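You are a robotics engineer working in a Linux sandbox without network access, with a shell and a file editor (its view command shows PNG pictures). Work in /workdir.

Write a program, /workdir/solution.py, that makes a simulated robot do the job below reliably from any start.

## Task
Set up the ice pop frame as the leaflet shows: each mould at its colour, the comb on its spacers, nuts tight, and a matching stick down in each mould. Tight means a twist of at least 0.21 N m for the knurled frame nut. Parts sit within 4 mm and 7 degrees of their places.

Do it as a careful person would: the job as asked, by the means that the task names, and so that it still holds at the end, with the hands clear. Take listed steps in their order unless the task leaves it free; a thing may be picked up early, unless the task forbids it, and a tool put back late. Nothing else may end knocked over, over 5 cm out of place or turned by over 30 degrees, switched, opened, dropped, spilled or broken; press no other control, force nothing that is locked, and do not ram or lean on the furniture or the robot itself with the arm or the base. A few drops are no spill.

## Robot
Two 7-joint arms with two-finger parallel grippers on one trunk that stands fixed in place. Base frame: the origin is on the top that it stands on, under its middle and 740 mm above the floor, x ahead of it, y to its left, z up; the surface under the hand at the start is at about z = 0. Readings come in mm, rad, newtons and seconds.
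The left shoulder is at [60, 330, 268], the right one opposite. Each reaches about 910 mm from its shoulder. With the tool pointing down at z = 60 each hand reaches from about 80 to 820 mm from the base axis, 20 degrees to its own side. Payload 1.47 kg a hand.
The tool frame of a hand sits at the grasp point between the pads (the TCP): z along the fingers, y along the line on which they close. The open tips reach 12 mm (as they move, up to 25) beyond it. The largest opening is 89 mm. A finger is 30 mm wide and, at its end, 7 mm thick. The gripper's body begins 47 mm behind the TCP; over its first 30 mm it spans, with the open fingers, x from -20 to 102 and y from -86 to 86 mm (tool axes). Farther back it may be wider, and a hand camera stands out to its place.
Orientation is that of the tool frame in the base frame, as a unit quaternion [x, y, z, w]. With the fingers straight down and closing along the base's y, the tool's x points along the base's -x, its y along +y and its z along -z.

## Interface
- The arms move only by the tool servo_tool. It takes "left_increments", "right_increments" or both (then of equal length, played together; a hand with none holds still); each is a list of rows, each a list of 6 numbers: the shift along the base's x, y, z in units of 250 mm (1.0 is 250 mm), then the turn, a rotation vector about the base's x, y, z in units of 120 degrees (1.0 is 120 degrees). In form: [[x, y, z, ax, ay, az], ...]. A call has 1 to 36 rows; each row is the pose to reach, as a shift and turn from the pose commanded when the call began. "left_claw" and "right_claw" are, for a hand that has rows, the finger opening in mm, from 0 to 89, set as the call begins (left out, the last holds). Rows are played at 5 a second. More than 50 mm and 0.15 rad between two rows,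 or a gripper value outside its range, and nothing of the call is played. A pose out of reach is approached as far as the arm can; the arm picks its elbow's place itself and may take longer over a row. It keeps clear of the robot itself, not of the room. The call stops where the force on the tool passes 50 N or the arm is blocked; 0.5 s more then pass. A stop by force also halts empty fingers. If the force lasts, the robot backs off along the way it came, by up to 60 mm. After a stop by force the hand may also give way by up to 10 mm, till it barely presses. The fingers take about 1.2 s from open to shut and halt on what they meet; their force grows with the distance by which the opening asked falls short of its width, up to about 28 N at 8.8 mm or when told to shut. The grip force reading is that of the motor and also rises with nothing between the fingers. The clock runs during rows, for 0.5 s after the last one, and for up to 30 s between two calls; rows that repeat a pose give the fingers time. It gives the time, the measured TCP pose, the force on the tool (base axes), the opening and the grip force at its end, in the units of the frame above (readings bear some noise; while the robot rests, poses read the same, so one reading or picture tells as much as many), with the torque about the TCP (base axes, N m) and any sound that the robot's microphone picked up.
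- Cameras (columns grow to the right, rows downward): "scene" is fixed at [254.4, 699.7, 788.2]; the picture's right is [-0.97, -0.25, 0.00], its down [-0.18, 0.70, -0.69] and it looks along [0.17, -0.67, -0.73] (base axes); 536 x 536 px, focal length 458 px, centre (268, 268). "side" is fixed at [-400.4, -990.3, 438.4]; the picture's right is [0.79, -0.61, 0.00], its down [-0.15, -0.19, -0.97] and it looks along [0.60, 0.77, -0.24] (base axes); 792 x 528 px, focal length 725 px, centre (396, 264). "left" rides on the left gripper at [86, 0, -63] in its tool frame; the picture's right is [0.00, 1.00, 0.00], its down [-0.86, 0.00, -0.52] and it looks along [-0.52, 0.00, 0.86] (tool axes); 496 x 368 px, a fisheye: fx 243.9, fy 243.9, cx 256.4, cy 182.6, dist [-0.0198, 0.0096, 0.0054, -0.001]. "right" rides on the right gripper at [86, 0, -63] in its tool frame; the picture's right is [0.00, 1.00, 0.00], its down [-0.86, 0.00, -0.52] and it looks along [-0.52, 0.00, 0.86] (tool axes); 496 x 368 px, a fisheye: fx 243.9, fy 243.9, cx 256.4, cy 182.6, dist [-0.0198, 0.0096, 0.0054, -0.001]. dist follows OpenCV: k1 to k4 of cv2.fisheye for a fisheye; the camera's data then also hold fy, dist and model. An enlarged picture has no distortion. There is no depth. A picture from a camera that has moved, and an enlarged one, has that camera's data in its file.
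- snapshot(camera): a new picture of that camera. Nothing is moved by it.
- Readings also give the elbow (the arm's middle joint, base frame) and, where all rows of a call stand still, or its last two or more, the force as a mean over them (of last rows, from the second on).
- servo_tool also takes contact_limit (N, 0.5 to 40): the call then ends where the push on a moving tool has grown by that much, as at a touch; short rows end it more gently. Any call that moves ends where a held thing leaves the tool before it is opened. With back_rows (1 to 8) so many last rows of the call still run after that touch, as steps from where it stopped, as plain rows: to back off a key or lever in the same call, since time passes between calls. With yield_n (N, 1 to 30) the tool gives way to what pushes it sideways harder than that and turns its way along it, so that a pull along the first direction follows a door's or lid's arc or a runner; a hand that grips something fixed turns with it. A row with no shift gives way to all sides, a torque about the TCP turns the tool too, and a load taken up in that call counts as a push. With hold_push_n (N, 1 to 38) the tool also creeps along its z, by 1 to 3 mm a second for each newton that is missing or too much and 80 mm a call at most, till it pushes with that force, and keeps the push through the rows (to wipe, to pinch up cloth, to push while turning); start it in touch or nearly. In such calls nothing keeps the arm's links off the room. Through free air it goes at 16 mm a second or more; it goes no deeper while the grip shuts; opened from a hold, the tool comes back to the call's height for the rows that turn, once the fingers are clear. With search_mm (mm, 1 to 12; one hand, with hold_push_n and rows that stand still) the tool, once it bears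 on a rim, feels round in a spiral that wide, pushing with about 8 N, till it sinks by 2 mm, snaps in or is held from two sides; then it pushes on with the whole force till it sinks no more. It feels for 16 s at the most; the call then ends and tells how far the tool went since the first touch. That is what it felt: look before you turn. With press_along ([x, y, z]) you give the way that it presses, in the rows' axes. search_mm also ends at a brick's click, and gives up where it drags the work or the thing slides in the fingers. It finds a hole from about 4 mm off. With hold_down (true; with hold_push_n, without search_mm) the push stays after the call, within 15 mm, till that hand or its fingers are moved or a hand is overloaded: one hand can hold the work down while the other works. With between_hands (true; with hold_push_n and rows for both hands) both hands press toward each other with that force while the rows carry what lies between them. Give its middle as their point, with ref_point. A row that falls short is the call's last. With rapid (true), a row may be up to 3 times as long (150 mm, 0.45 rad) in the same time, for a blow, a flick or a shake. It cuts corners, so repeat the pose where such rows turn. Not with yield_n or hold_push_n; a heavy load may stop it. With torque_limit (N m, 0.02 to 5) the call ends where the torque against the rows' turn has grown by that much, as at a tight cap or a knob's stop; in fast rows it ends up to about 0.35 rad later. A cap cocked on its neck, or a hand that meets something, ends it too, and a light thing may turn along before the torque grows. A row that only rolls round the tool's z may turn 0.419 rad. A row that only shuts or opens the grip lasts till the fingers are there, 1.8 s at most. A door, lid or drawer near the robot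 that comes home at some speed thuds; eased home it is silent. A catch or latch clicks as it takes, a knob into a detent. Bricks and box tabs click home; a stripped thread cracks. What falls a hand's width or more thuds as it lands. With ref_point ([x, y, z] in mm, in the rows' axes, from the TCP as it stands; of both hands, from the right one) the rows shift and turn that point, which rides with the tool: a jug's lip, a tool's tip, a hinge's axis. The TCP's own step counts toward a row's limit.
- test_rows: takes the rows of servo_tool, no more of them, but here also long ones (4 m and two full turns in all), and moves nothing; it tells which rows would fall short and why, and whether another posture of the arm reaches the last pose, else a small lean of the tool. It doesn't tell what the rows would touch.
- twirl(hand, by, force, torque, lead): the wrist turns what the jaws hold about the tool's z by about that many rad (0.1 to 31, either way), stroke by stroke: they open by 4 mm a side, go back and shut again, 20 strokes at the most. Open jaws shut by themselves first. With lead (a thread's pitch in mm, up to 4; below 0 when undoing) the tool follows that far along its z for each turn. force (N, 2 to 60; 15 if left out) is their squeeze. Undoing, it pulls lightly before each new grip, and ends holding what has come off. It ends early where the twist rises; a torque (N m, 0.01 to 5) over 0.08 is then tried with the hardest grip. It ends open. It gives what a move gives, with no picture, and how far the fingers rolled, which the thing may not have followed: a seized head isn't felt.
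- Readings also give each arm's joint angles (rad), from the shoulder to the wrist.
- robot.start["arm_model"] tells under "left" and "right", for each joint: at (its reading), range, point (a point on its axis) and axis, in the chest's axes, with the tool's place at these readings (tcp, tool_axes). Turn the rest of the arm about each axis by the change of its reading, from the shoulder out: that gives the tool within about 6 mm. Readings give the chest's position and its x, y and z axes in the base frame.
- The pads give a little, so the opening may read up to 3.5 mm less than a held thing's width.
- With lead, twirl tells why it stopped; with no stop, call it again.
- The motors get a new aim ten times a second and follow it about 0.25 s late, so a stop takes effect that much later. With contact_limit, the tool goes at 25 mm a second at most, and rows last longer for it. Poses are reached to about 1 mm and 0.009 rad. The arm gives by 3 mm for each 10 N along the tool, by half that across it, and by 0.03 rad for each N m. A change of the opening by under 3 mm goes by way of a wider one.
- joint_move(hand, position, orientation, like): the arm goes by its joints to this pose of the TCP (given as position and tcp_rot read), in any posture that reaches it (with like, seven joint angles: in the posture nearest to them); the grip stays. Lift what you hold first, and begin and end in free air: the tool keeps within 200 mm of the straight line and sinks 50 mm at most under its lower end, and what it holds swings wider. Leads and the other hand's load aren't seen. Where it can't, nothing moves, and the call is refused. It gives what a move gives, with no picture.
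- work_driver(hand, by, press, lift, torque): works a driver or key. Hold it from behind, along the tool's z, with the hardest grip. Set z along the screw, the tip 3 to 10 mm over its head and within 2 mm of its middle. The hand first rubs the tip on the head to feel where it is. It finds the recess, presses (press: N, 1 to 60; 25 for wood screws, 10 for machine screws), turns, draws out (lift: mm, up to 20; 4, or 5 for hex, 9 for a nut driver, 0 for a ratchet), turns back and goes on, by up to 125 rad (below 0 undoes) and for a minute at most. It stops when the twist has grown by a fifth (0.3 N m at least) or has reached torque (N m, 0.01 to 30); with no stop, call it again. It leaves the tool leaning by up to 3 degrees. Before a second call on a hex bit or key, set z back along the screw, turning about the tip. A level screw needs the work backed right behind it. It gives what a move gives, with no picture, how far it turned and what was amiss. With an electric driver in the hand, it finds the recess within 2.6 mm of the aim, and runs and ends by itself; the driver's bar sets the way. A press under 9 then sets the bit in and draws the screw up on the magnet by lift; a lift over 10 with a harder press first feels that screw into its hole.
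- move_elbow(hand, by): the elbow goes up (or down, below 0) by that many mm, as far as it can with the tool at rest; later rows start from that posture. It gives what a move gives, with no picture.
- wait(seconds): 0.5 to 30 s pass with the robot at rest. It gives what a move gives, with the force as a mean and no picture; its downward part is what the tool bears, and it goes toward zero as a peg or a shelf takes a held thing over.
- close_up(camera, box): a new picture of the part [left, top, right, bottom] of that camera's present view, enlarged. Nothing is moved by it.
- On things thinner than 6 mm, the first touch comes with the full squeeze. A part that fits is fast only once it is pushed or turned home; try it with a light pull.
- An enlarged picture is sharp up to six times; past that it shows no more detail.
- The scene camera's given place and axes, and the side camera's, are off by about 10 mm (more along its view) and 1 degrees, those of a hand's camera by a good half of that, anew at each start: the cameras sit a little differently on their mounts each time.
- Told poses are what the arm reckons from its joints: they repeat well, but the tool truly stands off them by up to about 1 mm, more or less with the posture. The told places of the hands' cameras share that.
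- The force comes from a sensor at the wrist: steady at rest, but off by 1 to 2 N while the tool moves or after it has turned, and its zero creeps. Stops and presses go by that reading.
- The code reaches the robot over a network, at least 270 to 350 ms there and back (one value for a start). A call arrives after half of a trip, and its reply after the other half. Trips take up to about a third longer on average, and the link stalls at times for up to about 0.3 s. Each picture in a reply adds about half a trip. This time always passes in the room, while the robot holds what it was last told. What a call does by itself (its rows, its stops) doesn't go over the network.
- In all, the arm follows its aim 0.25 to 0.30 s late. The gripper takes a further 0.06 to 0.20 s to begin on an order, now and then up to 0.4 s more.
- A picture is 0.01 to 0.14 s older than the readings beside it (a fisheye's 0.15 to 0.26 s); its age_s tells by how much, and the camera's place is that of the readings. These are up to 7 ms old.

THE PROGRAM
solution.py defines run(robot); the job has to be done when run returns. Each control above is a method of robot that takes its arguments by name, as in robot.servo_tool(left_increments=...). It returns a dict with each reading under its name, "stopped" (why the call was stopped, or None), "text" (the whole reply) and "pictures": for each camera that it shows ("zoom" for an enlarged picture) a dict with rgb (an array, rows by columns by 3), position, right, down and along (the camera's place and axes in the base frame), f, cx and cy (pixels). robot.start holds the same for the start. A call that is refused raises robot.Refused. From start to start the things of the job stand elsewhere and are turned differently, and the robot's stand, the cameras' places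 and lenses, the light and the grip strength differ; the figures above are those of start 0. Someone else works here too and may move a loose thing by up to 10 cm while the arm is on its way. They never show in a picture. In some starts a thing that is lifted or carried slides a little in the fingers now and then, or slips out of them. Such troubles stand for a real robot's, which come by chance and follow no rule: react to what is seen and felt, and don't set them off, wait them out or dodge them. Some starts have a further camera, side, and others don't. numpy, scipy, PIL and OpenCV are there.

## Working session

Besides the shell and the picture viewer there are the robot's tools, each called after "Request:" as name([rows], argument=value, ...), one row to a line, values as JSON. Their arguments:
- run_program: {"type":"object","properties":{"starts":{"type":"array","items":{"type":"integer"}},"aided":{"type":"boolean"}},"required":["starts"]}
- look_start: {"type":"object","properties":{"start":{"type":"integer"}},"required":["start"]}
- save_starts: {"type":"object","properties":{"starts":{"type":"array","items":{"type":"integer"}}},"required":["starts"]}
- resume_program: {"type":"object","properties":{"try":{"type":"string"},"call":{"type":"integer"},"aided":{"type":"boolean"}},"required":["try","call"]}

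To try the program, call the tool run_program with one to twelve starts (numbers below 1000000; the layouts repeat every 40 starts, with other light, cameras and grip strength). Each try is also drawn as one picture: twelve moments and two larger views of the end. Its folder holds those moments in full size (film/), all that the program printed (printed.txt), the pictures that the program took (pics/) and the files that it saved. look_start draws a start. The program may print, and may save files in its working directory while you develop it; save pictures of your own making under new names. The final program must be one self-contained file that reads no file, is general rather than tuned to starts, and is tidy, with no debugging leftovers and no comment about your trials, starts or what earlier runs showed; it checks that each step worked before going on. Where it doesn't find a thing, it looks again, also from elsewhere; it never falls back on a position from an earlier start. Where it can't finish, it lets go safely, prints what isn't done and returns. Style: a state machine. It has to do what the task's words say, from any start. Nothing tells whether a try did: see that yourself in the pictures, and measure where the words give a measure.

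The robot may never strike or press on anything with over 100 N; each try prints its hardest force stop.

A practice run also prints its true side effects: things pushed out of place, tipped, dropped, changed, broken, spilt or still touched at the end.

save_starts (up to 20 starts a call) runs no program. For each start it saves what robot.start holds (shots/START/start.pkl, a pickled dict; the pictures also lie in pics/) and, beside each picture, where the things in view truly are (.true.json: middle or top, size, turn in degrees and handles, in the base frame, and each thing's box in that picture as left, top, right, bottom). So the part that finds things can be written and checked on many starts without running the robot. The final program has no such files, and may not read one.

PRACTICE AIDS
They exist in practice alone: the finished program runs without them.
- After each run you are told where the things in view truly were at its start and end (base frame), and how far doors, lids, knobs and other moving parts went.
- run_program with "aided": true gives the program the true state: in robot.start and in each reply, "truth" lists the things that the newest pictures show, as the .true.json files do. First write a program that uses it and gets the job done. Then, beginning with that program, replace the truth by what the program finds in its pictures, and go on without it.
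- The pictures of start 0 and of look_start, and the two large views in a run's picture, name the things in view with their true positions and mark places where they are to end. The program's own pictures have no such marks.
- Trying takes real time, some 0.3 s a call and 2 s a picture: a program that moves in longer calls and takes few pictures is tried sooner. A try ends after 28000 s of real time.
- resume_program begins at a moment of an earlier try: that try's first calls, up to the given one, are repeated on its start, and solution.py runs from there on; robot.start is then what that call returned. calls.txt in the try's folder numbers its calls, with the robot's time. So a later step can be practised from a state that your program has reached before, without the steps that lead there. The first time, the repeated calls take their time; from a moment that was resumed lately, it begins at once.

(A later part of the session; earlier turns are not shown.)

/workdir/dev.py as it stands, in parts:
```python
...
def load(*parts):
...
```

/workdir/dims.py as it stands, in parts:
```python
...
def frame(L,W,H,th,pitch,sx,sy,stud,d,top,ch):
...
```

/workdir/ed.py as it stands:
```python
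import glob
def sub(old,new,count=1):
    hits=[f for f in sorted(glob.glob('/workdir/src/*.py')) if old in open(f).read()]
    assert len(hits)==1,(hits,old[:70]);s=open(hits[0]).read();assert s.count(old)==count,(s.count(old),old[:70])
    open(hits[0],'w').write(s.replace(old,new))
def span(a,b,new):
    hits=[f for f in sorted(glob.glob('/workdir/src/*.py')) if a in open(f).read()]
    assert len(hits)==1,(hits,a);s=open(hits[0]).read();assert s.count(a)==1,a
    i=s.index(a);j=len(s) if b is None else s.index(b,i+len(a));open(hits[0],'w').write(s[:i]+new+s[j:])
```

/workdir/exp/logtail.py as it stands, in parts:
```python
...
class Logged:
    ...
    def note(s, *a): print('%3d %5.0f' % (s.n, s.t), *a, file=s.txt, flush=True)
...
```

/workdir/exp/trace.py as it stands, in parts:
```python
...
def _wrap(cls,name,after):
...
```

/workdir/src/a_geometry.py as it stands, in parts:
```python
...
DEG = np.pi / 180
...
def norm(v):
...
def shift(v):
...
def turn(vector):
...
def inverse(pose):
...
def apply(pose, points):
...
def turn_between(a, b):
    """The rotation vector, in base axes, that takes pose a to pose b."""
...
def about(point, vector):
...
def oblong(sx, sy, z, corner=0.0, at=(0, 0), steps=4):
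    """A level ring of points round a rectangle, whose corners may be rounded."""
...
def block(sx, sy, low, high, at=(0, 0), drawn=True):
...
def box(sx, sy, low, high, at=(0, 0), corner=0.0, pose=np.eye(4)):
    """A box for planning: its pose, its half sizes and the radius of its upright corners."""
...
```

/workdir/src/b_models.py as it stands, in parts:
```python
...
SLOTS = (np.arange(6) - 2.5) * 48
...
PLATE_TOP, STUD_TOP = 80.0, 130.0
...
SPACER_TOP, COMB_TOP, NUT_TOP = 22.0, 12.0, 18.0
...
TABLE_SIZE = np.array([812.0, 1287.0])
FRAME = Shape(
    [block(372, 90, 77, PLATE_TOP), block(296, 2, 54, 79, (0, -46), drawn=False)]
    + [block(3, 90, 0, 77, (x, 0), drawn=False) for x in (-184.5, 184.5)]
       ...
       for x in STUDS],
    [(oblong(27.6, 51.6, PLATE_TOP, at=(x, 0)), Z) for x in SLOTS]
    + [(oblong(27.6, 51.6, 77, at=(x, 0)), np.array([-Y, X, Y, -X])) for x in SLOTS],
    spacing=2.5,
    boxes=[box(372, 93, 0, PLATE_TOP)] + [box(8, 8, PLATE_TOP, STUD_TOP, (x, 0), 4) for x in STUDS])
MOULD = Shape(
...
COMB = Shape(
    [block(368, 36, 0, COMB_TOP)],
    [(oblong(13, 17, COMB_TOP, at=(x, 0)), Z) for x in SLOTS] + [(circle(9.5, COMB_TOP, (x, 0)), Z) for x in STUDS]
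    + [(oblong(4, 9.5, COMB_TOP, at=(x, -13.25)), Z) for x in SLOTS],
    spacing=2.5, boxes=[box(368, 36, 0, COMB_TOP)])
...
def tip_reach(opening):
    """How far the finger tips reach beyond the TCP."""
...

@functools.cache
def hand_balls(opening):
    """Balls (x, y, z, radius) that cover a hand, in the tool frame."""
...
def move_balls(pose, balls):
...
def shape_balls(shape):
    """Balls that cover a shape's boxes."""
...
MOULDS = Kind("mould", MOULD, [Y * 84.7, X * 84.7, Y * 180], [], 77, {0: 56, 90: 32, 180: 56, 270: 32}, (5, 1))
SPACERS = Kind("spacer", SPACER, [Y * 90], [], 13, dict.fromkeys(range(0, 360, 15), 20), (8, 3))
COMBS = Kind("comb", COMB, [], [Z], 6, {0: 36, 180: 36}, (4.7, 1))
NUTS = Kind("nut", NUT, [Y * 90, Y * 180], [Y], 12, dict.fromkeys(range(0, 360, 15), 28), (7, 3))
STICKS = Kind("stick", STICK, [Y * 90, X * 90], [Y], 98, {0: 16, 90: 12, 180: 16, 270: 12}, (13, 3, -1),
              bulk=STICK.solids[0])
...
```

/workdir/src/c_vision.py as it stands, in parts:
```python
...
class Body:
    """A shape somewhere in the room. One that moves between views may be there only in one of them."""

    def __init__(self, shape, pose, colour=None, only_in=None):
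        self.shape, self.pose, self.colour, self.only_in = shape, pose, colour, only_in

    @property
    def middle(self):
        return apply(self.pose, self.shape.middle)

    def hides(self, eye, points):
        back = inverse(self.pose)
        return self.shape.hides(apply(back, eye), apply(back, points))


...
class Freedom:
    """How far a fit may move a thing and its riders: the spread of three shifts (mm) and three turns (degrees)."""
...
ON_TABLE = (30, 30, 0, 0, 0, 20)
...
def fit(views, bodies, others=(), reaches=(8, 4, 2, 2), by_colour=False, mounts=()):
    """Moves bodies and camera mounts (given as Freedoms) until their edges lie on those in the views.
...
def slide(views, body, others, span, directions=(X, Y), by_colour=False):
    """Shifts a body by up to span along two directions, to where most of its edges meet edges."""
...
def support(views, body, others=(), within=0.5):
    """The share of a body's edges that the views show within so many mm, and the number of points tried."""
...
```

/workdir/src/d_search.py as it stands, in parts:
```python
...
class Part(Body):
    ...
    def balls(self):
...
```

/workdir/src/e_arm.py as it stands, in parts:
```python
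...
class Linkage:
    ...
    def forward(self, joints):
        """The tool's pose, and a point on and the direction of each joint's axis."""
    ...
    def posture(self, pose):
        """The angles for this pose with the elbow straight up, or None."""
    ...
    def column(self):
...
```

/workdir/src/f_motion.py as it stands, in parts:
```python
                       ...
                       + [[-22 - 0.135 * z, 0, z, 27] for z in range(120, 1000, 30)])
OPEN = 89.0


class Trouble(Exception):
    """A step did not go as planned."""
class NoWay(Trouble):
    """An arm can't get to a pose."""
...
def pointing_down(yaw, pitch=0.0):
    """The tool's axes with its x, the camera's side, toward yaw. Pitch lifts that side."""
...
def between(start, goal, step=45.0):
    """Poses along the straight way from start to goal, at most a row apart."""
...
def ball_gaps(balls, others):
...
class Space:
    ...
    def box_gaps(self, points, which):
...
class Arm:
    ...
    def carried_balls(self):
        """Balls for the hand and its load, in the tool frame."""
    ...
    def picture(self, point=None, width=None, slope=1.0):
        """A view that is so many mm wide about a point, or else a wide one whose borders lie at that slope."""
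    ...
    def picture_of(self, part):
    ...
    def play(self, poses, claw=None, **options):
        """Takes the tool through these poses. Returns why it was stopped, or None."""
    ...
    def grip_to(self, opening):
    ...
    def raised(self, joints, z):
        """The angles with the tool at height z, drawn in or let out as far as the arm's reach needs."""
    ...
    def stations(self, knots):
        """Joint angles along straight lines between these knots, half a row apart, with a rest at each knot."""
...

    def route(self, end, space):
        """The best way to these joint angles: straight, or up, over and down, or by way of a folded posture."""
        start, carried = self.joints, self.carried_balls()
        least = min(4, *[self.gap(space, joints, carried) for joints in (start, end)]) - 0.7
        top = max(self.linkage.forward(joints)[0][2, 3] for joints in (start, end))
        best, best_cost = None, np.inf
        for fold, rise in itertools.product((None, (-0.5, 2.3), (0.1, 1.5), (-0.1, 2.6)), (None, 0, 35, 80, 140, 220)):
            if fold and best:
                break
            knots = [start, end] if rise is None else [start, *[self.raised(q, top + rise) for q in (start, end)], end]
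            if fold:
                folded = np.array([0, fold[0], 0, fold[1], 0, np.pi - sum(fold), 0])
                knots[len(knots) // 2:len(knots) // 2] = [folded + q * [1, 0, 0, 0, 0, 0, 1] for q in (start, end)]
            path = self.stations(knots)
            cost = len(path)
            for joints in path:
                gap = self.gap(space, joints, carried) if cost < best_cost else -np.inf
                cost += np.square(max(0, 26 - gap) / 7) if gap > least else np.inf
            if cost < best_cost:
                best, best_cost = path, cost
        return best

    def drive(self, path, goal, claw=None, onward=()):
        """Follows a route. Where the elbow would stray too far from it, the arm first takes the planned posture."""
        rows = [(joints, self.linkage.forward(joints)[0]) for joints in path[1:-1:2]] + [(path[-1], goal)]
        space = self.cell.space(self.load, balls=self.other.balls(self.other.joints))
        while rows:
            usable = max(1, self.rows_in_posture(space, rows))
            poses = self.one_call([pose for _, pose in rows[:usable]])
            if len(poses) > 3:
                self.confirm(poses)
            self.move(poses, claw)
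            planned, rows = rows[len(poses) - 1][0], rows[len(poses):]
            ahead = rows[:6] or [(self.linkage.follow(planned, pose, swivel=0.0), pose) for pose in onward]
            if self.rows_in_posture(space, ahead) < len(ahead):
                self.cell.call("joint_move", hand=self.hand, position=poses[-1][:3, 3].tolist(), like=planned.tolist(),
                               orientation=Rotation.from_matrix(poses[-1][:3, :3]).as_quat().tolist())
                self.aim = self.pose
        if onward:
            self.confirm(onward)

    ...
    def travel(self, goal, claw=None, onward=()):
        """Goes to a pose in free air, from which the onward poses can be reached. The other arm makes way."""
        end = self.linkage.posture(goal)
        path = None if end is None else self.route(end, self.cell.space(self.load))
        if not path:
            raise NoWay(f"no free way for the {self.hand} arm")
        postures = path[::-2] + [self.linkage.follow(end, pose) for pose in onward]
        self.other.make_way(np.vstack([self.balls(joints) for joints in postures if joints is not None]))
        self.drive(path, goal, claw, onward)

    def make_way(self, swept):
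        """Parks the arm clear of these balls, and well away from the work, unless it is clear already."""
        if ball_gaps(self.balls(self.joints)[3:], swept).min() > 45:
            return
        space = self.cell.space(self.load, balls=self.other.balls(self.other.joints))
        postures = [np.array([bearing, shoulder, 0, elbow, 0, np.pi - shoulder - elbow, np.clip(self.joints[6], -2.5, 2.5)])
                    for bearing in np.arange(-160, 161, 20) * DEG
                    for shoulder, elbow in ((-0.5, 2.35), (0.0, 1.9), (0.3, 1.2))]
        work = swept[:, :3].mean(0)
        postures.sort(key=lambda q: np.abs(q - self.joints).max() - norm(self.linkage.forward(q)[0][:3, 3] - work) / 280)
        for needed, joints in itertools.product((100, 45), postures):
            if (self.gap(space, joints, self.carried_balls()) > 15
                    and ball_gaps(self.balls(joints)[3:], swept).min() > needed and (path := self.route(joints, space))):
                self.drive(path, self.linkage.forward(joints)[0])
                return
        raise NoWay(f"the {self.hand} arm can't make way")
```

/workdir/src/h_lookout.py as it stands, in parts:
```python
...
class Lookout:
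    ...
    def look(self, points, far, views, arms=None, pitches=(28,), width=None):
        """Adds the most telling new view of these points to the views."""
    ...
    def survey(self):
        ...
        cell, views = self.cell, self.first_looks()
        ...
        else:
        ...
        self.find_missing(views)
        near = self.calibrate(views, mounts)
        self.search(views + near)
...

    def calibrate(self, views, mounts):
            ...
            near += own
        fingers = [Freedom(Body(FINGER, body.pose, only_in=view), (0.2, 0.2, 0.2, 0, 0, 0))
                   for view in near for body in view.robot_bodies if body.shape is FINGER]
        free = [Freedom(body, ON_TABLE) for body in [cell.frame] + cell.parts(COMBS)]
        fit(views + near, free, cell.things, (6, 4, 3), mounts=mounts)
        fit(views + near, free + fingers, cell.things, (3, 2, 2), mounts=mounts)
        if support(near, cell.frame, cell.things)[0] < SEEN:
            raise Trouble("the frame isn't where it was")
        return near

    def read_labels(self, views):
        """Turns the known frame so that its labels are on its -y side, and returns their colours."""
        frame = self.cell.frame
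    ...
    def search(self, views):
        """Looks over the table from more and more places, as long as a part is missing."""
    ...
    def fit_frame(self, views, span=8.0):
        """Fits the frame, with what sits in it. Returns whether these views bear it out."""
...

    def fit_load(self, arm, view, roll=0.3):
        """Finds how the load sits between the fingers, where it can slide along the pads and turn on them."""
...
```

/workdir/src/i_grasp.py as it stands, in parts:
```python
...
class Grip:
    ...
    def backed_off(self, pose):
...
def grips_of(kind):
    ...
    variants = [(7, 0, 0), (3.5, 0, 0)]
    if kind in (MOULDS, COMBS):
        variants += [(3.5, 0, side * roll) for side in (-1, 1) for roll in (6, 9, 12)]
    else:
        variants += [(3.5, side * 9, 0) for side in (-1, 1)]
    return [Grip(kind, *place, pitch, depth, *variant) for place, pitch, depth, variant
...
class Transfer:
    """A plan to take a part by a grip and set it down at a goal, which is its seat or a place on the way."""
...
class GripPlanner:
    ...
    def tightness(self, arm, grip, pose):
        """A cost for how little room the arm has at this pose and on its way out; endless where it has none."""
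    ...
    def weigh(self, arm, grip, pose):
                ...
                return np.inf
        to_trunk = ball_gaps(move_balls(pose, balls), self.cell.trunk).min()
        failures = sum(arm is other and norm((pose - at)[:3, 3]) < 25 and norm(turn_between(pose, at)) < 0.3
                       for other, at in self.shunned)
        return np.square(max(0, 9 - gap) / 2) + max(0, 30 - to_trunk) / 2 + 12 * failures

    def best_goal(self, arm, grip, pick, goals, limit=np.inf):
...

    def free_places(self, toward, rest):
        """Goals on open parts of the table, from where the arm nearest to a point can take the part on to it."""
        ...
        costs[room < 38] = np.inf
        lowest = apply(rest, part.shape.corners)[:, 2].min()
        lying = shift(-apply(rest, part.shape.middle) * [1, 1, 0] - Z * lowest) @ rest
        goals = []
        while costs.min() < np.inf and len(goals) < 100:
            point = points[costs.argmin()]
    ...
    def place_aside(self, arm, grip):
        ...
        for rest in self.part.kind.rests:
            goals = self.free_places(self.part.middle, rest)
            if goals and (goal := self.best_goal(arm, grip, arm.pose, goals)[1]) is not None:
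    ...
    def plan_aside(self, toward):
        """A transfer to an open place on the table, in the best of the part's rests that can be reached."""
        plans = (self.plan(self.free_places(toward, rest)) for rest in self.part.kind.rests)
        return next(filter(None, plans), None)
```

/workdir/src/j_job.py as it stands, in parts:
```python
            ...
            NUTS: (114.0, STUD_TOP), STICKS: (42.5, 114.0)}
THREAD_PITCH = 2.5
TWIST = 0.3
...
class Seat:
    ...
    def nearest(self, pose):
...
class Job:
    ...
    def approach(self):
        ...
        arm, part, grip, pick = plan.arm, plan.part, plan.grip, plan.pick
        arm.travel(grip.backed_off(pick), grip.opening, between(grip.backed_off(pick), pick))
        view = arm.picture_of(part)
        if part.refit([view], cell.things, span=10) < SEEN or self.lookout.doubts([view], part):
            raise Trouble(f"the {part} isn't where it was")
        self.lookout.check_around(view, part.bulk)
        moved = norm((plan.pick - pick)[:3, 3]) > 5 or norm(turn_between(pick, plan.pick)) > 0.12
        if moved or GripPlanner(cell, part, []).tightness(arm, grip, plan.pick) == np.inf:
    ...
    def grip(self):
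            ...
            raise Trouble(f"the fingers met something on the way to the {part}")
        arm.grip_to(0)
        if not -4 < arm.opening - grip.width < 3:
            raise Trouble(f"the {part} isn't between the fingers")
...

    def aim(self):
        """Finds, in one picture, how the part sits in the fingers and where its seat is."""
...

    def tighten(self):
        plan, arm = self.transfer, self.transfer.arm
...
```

View /workdir/v/a.png

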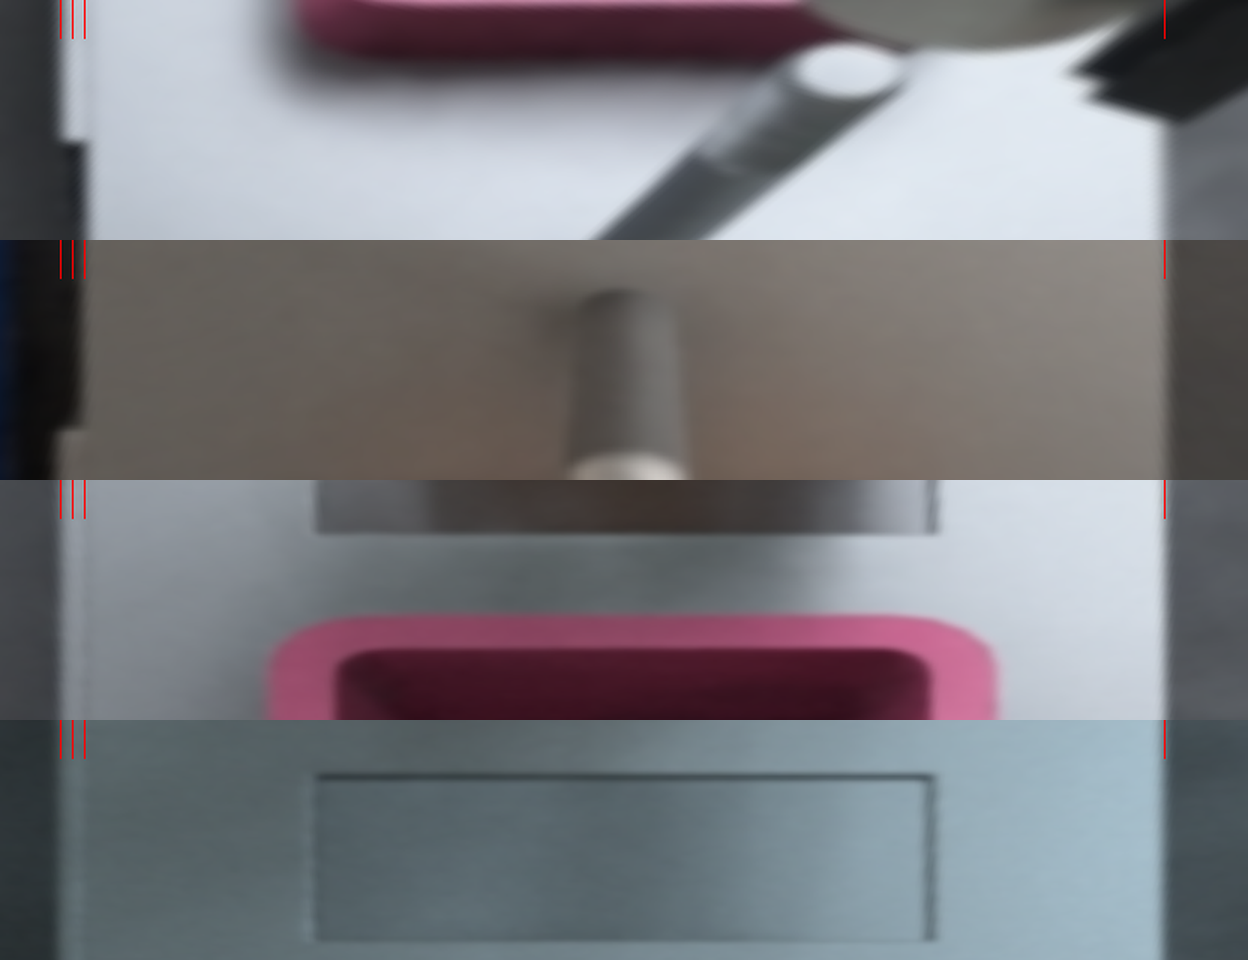

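```bash
cd /workdir && python3 - <<'EOF'
from ed import *
sub('block(296, 2, 54, 79, (0, -46), drawn=False)]','block(296, 3, 54, PLATE_TOP + 0.4, (0, -45.5), drawn=False)]')
sub('''    [(oblong(27.6, 51.6, PLATE_TOP, at=(x, 0)), Z) for x in SLOTS]
''','''    [(np.array([[-148, -47, PLATE_TOP], [148, -47, PLATE_TOP]]), np.array([Z, -Z]))]
    + [(oblong(27.6, 51.6, PLATE_TOP, at=(x, 0)), Z) for x in SLOTS]
''')
sub('boxes=[box(372, 93, 0, PLATE_TOP)]','boxes=[box(372, 92, 0, PLATE_TOP, (0, -1))]')
span('''        near = self.calibrate(views, mounts)''','''        fingers = [''','''        near = self.near_views()
        fit(views + near, [Freedom(thing, ON_TABLE) for thing in (cell.frame, comb)], cell.things, (6, 4), mounts=mounts)
        labels = self.read_labels(views + near)
        self.calibrate(views, near, mounts)
        self.search(views + near)
        return labels

    def near_views(self):
        """Views of the frame from near by, with each camera and from several sides."""
        near, points = [], apply(self.cell.frame.pose, [[x, 0, PLATE_TOP] for x in SLOTS])
        for arm in self.cell.arms:
            own = []
            with contextlib.suppress(NoWay):
                for pitches in ((0,), (25, -15), (0,)):
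                    self.look(points, 230, own, [arm], pitches)
            near += own
        return near

    def calibrate(self, views, near, mounts):
        """Fits both camera mounts closely, to near views of the frame and of their own fingers."""
        cell = self.cell
''')
sub('''        fit(views + near, free, cell.things, (6, 4, 3), mounts=mounts)
        fit(views + near, free + fingers, cell.things, (3, 2, 2), mounts=mounts)
''','''        fit(views + near, free + fingers, cell.things, (4, 3, 2, 2), mounts=mounts)
''')
sub('''            raise Trouble("the frame isn't where it was")
        return near
''','''            raise Trouble("the frame isn't where it was")
        for thing in cell.things:
            freedom = thing.freedom() if isinstance(thing, Part) else Freedom(thing, ON_TABLE)
            fit(views + near, [freedom], cell.things, (3, 2))
''')
# routes
span('    def route(self, end, space):','    def drive(','''    def route(self, end, space):
        """The best way to these joint angles, straight or up, over and down, or None."""
        start, carried = self.joints, self.carried_balls()
        least = min(4, *[self.gap(space, joints, carried) for joints in (start, end)]) - 0.7
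        top = max(self.linkage.forward(joints)[0][2, 3] for joints in (start, end))
        best, best_cost = None, np.inf
        for rise in (None, 0, 35, 80, 140, 220):
            knots = [start, end] if rise is None else [start, *[self.raised(q, top + rise) for q in (start, end)], end]
            path = self.stations(knots)
            cost = len(path)
            for joints in path:
                gap = self.gap(space, joints, carried) if cost < best_cost else -np.inf
                cost += np.square(max(0, 26 - gap) / 7) if gap > least else np.inf
            if cost < best_cost:
                best, best_cost = path, cost
        return best

    def detour(self, end, space):
        """A way to these joint angles round whatever is in between, grown at random from both ends, or None."""
        ends, carried, dice = np.array([self.joints, end]), self.carried_balls(), np.random.default_rng(0)
        least = np.array([self.gap(space, joints, carried) - 1 for joints in ends])

        def is_free(joints):
            out = (self.linkage.forward(joints)[1][4] - self.linkage.shoulder) @ turn(Z * self.linkage.sense * joints[0])[:3, 0]
            needed = min(14, *(least + 25 * np.abs(joints - ends).max(1)))
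            return out > 75 and self.gap(space, joints, carried) > needed

        def is_open(a, b):
            return all(map(is_free, np.linspace(b, a, 2 + int(np.abs((a - b) * JOINT_LEVERS).sum() / 25))[:-1]))

        trees = [[[joints]] for joints in ends]
        for _ in range(500):
            target = dice.uniform([ends[:, 0].min() - 0.6, -1.1, 0, 0.8, 0, -0.5, -2.8],
                                  [ends[:, 0].max() + 0.6, 0.8, 0, 2.8, 0, 0.5, 2.8])
            target[5] += np.pi - target[1] - target[3]
            reached = []
            for tree in sorted(trees, key=len):
                chain = min(tree, key=lambda chain: norm((chain[-1] - target) * JOINT_LEVERS))
                if not reached:
                    target = chain[-1] + (target - chain[-1]) * min(1, 120 / norm((target - chain[-1]) * JOINT_LEVERS))
                if not is_open(chain[-1], target):
                    break
                tree.append(chain + [target])
                reached.append(tree)
            if len(reached) == 2:
                rest, knots = trees[0][-1][1:] + trees[1][-1][-2::-1], [ends[0]]
                while rest:
                    skip = next((k for k in range(len(rest) - 1, 0, -1) if is_open(knots[-1], rest[k])), 0)
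                    knots, rest = knots + [rest[skip]], rest[skip + 1:]
                return self.stations(knots)
        return None

''')
sub('OPEN = 89.0\n','JOINT_LEVERS = np.array([450, 500, 300, 400, 200, 270, 100])\nOPEN = 89.0\n')
sub('''        end = self.linkage.posture(goal)
        path = None if end is None else self.route(end, self.cell.space(self.load))
''','''        end, space = self.linkage.posture(goal), self.cell.space(self.load)
        path = None if end is None else self.route(end, space) or self.detour(end, space)
''')
span('    def make_way(self, swept):',None,'''    def gap_to(self, joints, swept):
        """How far the arm is from the balls that the other one sweeps. Its shoulder, which can't leave, needs less room."""
        gaps = ball_gaps(self.balls(joints), swept)
        return min(gaps[3:].min(), np.inf if gaps[:3].min() > 22 else gaps[:3].min())

    def make_way(self, swept):
        """Parks the arm clear of these balls, and well away from the work, unless it is clear already."""
        if self.gap_to(self.joints, swept) > 45:
            return
        space = self.cell.space(self.load, balls=self.other.balls(self.other.joints))
        roll = np.clip(self.joints[6], -2.5, 2.5)
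        postures = [np.array([bearing, shoulder, 0, elbow, 0, np.pi - shoulder - elbow, roll])
                    for bearing in np.arange(-160, 161, 20) * DEG
                    for shoulder, elbow in ((-0.5, 2.35), (0.0, 1.9), (0.3, 1.2), (-0.7, 1.9))]
        work = swept[:, :3].mean(0)
        postures.sort(key=lambda joints: np.abs(joints - self.joints).max()
                      - min(norm(self.linkage.forward(joints)[0][:3, 3] - work), 750) / 280)
        parkings = [(joints, self.gap_to(joints, swept)) for joints in postures
                    if self.gap(space, joints, self.carried_balls()) > 15]
        parkings = [joints for joints, gap in sorted(parkings, key=lambda pair: pair[1] < 100) if gap > 45]
        for way, count in ((self.route, 12), (self.detour, 2)):
            for joints in parkings[:count]:
                if path := way(joints, space):
                    self.drive(path, self.linkage.forward(joints)[0])
                    return
        raise NoWay(f"the {self.hand} arm can't make way")
''')
# planner
sub('''    if kind in (MOULDS, COMBS):
        variants += [(3.5, 0, side * roll) for side in (-1, 1) for roll in (6, 9, 12)]
    else:
''','''    if kind is MOULDS:
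        variants += [(3.5, 0, side * roll) for side in (-1, 1) for roll in (5, 10)]
    else:
''')
sub('''        to_trunk = ball_gaps(move_balls(pose, balls), self.cell.trunk).min()
        failures = sum(arm is other and norm((pose - at)[:3, 3]) < 25 and norm(turn_between(pose, at)) < 0.3
                       for other, at in self.shunned)
        return np.square(max(0, 9 - gap) / 2) + max(0, 30 - to_trunk) / 2 + 12 * failures
''','''        hand = move_balls(pose, balls)
        to_trunk = ball_gaps(hand, self.cell.trunk).min()
        to_other = ball_gaps(hand, arm.other.linkage.column()[-1:]).min()
        failures = sum(12 if norm(turn_between(pose, at)) < 0.3 else 5
                       for other, at in self.shunned if arm is other and norm((pose - at)[:3, 3]) < 25)
        return np.square(max(0, 9 - gap) / 2) + max(0, 30 - to_trunk) / 2 + max(0, 110 - to_other) / 12 + failures
''')
span('    def free_places(self, toward, rest):','        lowest = apply(rest','''    def handiest(self, point):
        """The arm that reaches a point best: the nearer one, unless it is hemmed in."""
        return min(self.cell.arms, key=lambda arm: norm(arm.linkage.shoulder - point)
                   - 3 * min(self.space.box_gaps(arm.linkage.shoulder[None], slice(None)).min(), 265))

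    def free_places(self, arms, toward, rest):
        """Goals on open parts of the table that these arms reach, on the way toward a point."""
        cell, part = self.cell, self.part
        steps = [np.arange(90 - side / 2, side / 2 - 90, 20.0) for side in TABLE_SIZE]
        points = apply(cell.table.pose, [[x, y, 3] for x, y in itertools.product(*steps)])
        room = np.minimum(self.space.box_gaps(points, slice(-1)).min(0),
                          ball_gaps(np.pad(points, ((0, 0), (0, 1))), self.space.balls) - 40)
        costs = np.square(np.maximum(0, 85 - room) / 14) + (norm(points - part.middle) + norm(points - toward)) / 130
        for arm in arms:
            costs += np.square(np.maximum(0, np.abs(norm((points - arm.linkage.shoulder)[:, :2]) - 430) - 170) / 25)
        costs[room < 38] = np.inf
''')
sub('len(goals) < 100:','len(goals) < 140:')
sub('self.free_places(self.part.middle, rest)','self.free_places([arm], self.part.middle, rest)')
span('        plans = (self.plan(self.free_places(toward, rest))',None,'''        arms = {self.handiest(self.part.middle), self.handiest(toward)}
        plans = (self.plan(self.free_places(arms, toward, rest)) for rest in self.part.kind.rests)
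        return next(filter(None, plans), None) or (self.plan_drag() if self.part.kind is COMBS else None)

    def plan_drag(self):
        """A transfer that draws the comb sideways along the table, to where a hand has room to grip it."""
        part, plans = self.part, []
        grips = [grip for grip in grips_of(COMBS) if grip.is_coaxial]
        at_start = self.space.gap(part.balls(), floor=False)
        for far, side, x, arm in itertools.product(range(12, 80, 6), (-1, 1), (0, -48, 48), self.cell.arms):
            goal = part.pose @ shift(Y * side * far)
            room = max(self.space.gap(move_balls(goal @ grip.at_pick, hand_balls(grip.opening)), floor=False)
                       for grip in grips)
            gap = self.space.gap(move_balls(goal, shape_balls(COMB)), floor=False)
            if room > 3 and gap > min(at_start, 0):
                for hook in (Hook(x, side, lean, camera_up) for lean in (22, 35) for camera_up in (1, -1)):
                    cost = sum(self.tightness(arm, hook, pose @ hook.in_part) for pose in (part.pose, goal))
                    cost += far / 10 + abs(x) / 8 + max(0, 12 - room) + max(0, 12 - gap)
                    plans.append(Transfer(arm, part, hook, goal, cost))
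        return min((plan for plan in plans if plan.cost < np.inf), key=lambda plan: plan.cost, default=None)
''')
sub('''@functools.cache
def grips_of(kind):''','''class Hook(Grip):
    """The lower corners of two leaning finger tips, set in neighbouring funnels of the comb to draw it to one side."""

    def __init__(self, x, side, lean, camera_up):
        self.width = self.opening = SLOTS[1] - SLOTS[0] - 7.3
        self.pitch, self.roll, self.standoff = camera_up * lean, 0, 35
        self.in_part = self.at_pick = (shift([x, 2.5 * side, COMB_TOP + 1.5])
                                       @ pointing_down(-side * camera_up * np.pi / 2, self.pitch * DEG)
                                       @ shift([10.5 * camera_up, 0, 4.5 - tip_reach(self.opening)]))


@functools.cache
def grips_of(kind):''')
# load fit
span('    def fit_load(self, arm, view, roll=0.3):',None,'''    def fit_load(self, arm, views, roll=0.3):
        """Finds how the load sits between the fingers, where it may have slid along the pads and turned on them.

        Its distance from the camera shows least, so that is left as it was unless the picture speaks against it.
        """
        part, others, start = arm.load, self.cell.things, arm.load.pose
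        pads = arm.pose @ shift(Z * (tip_reach(arm.opening) - 7))
        sight = pads @ turn(Y * -46 * DEG)
        guesses = [(0, 0, 0.1, 0.12), (0, 0, 2, 0.04)] + [(angle, 16, 2, 0) for angle in (0, 7, -7, 15, -15, 25, -25)]
        results = []
        for angle, span, freedom, bonus in guesses:
            part.pose = about(pads[:3, 3], pads[:3, 1] * angle * DEG) @ start
            if span:
                slide(views, part, others, span, (pads[:3, 0], pads[:3, 2]))
            fit(views, [Freedom(part, (3, 0.5, freedom, roll, 0.3 + 2 * freedom, 0.3), sight)], others, (10, 6, 3, 2, 2))
            results.append((support(views, part, others, within=0.3)[0] + bonus, part.pose))
            if len(results) > 1 and max(share for share, _ in results) > 0.85:
                break
        share, pose = max(results, key=lambda pair: pair[0])
        part.pose = pose if share > 0.5 else start
        arm.load_in_tool = inverse(arm.pose) @ part.pose
        return share > 0.5
''')
span('    def aim(self):','    def tighten(self):','''    def drag(self):
        plan, arm = self.transfer, self.transfer.arm
        if arm.play(between(arm.aim, plan.goal @ plan.grip.in_part), contact_limit=12):
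            raise Trouble(f"the {plan.part} caught on something")
        return self.release

    def aim(self):
        """Finds, from one place, how the part sits in the fingers and where its seat is."""
        plan, arm = self.transfer, self.transfer.arm
        wide = arm.picture_of(plan.part)
        close = arm.picture(plan.part.middle, min(2.6 * plan.part.shape.radius + 25, 130))
        seen = self.lookout.fit_load(arm, [close, wide], roll=0.3 + abs(plan.grip.roll) / 3)
        if plan.seat:
            if not seen:
                raise Trouble(f"the {plan.part} isn't seen in the fingers")
            if not self.lookout.fit_frame([wide]):
                raise Trouble("the frame isn't where it was")
            plan.goal = plan.seat.nearest(plan.goal)
        return self.lower

    def lower(self):
        """Lowers the part onto its goal, slowly where it enters the seat and where it comes to rest."""
        plan, arm, depth = self.transfer, self.transfer.arm, self.transfer.depth
        heights = np.r_[np.arange(depth + 4, depth - 6, -2.0), np.arange(depth - 9, 3, -5.0), 1.5]
        heights = [height for height in heights if 1 < height < plan.short + 1] + [-0.5]
        poses = [shift(Z * height) @ plan.place for height in heights]
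        arm.play(between(arm.aim, poses[0]) + poses[1:], contact_limit=7)
        if plan.seat and plan.short > LOOSE[plan.part.kind]:
            return self.feel
        return self.tighten if plan.seat and plan.part.kind is NUTS else self.release

    def feel(self):
        """Feels round for the seat, where the part has stopped short of it."""
        plan, arm, short = self.transfer, self.transfer.arm, self.transfer.short
        arm.play([arm.aim] * 3, hold_push_n=8, search_mm=4, press_along=[0, 0, -1])
        arm.aim = arm.pose
        if plan.short > max(short - 3, LOOSE[plan.part.kind]):
            raise Trouble(f"the {plan.part} doesn't go into its seat")
        plan.goal = shift(-Z * plan.short) @ plan.part.pose
        return self.lower

''')
sub('''THREAD_PITCH = 2.5''','''LOOSE = {MOULDS: 8, SPACERS: 5, COMBS: 4, NUTS: 15, STICKS: 4}
THREAD_PITCH = 2.5''')
sub('''    @property
    def depth(self):''','''    @property
    def short(self):
        return self.part.pose[2, 3] - self.goal[2, 3]

    @property
    def depth(self):''')
sub('''        arm.grip_to(0)
''','''        if isinstance(grip, Hook):
            return self.drag
        arm.grip_to(0)
''')
sub('''        arm.travel(grip.backed_off(pick), grip.opening, between(grip.backed_off(pick), pick))
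''','''        try:
            arm.travel(grip.backed_off(pick), grip.opening, between(grip.backed_off(pick), pick))
        except NoWay:
            self.shunned.append((arm, pick))
            return self.choose
''')
EOF
cat >> exp/trace.py <<'EOF'
def _tv(s,*a,**k):
    r,dt=yield
    if dt>2: LOG.note('    travel cpu %.1f'%dt)
_wrap(Arm,'travel',_tv)
def _dt(s,*a,**k):
    r,dt=yield
    LOG.note('    detour',r and len(r),'cpu %.1f'%dt)
_wrap(Arm,'detour',_dt)
import builtins
_np=[0]
def print(*a,**k):
    if 'file' in k: return builtins.print(*a,**k)
    t=' '.join(map(str,a));_np[0]+=1
    if _np[0]<5 or not t.startswith('Trouble'): builtins.print(t[:100])
EOF
python3 d9.py runs/012_start33 runs/012_start16  runs/012_start15; cat >> d16.py <<'EOF'
import time;t=time.time();P=a.detour(e,S);print(len(P),time.time()-t);print([int(a.gap(S,q,a.carried_balls())) for q in P[::3]])
EOF
python3 d16.py | tail -2
```

```text
33 t 14.1 opgogp -133 -133 [] []
    blue comb [202 195   6] staged None 0.4s
    pink mould [400 468  13] direct left w56/70 p-20 r0 cost 21.4 lean 65 -> [210  65   9] t0 0.1s
16 t 14.5 - -90 95 [] []
    blue comb [ 254 -106    6] staged left w40/40 p22 r0 cost 3.0 lean 22 -> [ 224 -108    0] t0 0.9s
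    green mould [365 430  25] staged left w32/46 p40 r0 cost 18.5 lean 45 -> [163 -82   0] t0 0.5s
    yellow nut [ 166 -299    8] direct left w28/42 p0 r0 cost 28.1 lean 0 -> [ 354 -200  114] t0 0.1s
15 t 13.6 opgogp -87 -85 [] []
    blue comb [157 -74   6] direct right w36/43 p0 r0 cost 12.6 lean 0 -> [276 -75 102] t0 0.0s
    white spacer [ 149 -317   11] staged None 1.4s
    white spacer [-21  90  11] direct left w20/27 p-10 r0 cost 24.7 lean 10 -> [267  94  80] t0 0.8s
    yellow nut [ -26 -255    8] staged right w28/42 p-30 r0 cost 17.8 lean 30 -> [ 195 -554    0] t0 0.6s
    yellow nut [ 11 221   8] direct right w28/42 p0 r0 cost 17.8 lean 0 -> [267  94 114] t0 0.1s
52 0.0658724308013916
[20, 30, 30, 30, 30, 30, 30, 30, 30, 30, 30, 16, 29, 26, 30, 28, 17, 12]
```

```bash
cd /workdir && ls && wc -l src/*.py && cat build.py && cat ed.py
```

```text
bak
bev.py
build.py
d10.py
d11.py
d12.py
d13.py
d14.py
d15.py
d16.py
d17.py
d2.py
d3.py
d4.py
d5.py
d6.py
d7.py
d8.py
d9.py
dev.py
dims.py
ed.py
exp
fake.py
lay.py
lg.py
mont.py
ov.py
pics
runs
shots
solution.py
src
start0
v
   177 src/a_geometry.py
   158 src/b_models.py
   292 src/c_vision.py
   241 src/d_search.py
    68 src/e_arm.py
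   336 src/f_motion.py
    72 src/g_cell.py
   225 src/h_lookout.py
   216 src/i_grasp.py
   302 src/j_job.py
  2087 total
import glob,sys
src=''.join(open(f).read() for f in sorted(glob.glob('/workdir/src/*.py')))
for a in sys.argv[1:]: src+=open(f'/workdir/exp/{a}.py').read()
compile(src,'solution.py','exec');open('/workdir/solution.py','w').write(src);print(len(src.splitlines()),'lines')
import glob
def sub(old,new,count=1):
    hits=[f for f in sorted(glob.glob('/workdir/src/*.py')) if old in open(f).read()]
    assert len(hits)==1,(hits,old[:70]);s=open(hits[0]).read();assert s.count(old)==count,(s.count(old),old[:70])
    open(hits[0],'w').write(s.replace(old,new))
def span(a,b,new):
    hits=[f for f in sorted(glob.glob('/workdir/src/*.py')) if a in open(f).read()]
    assert len(hits)==1,(hits,a);s=open(hits[0]).read();assert s.count(a)==1,a
    i=s.index(a);j=len(s) if b is None else s.index(b,i+len(a));open(hits[0],'w').write(s[:i]+new+s[j:])
```

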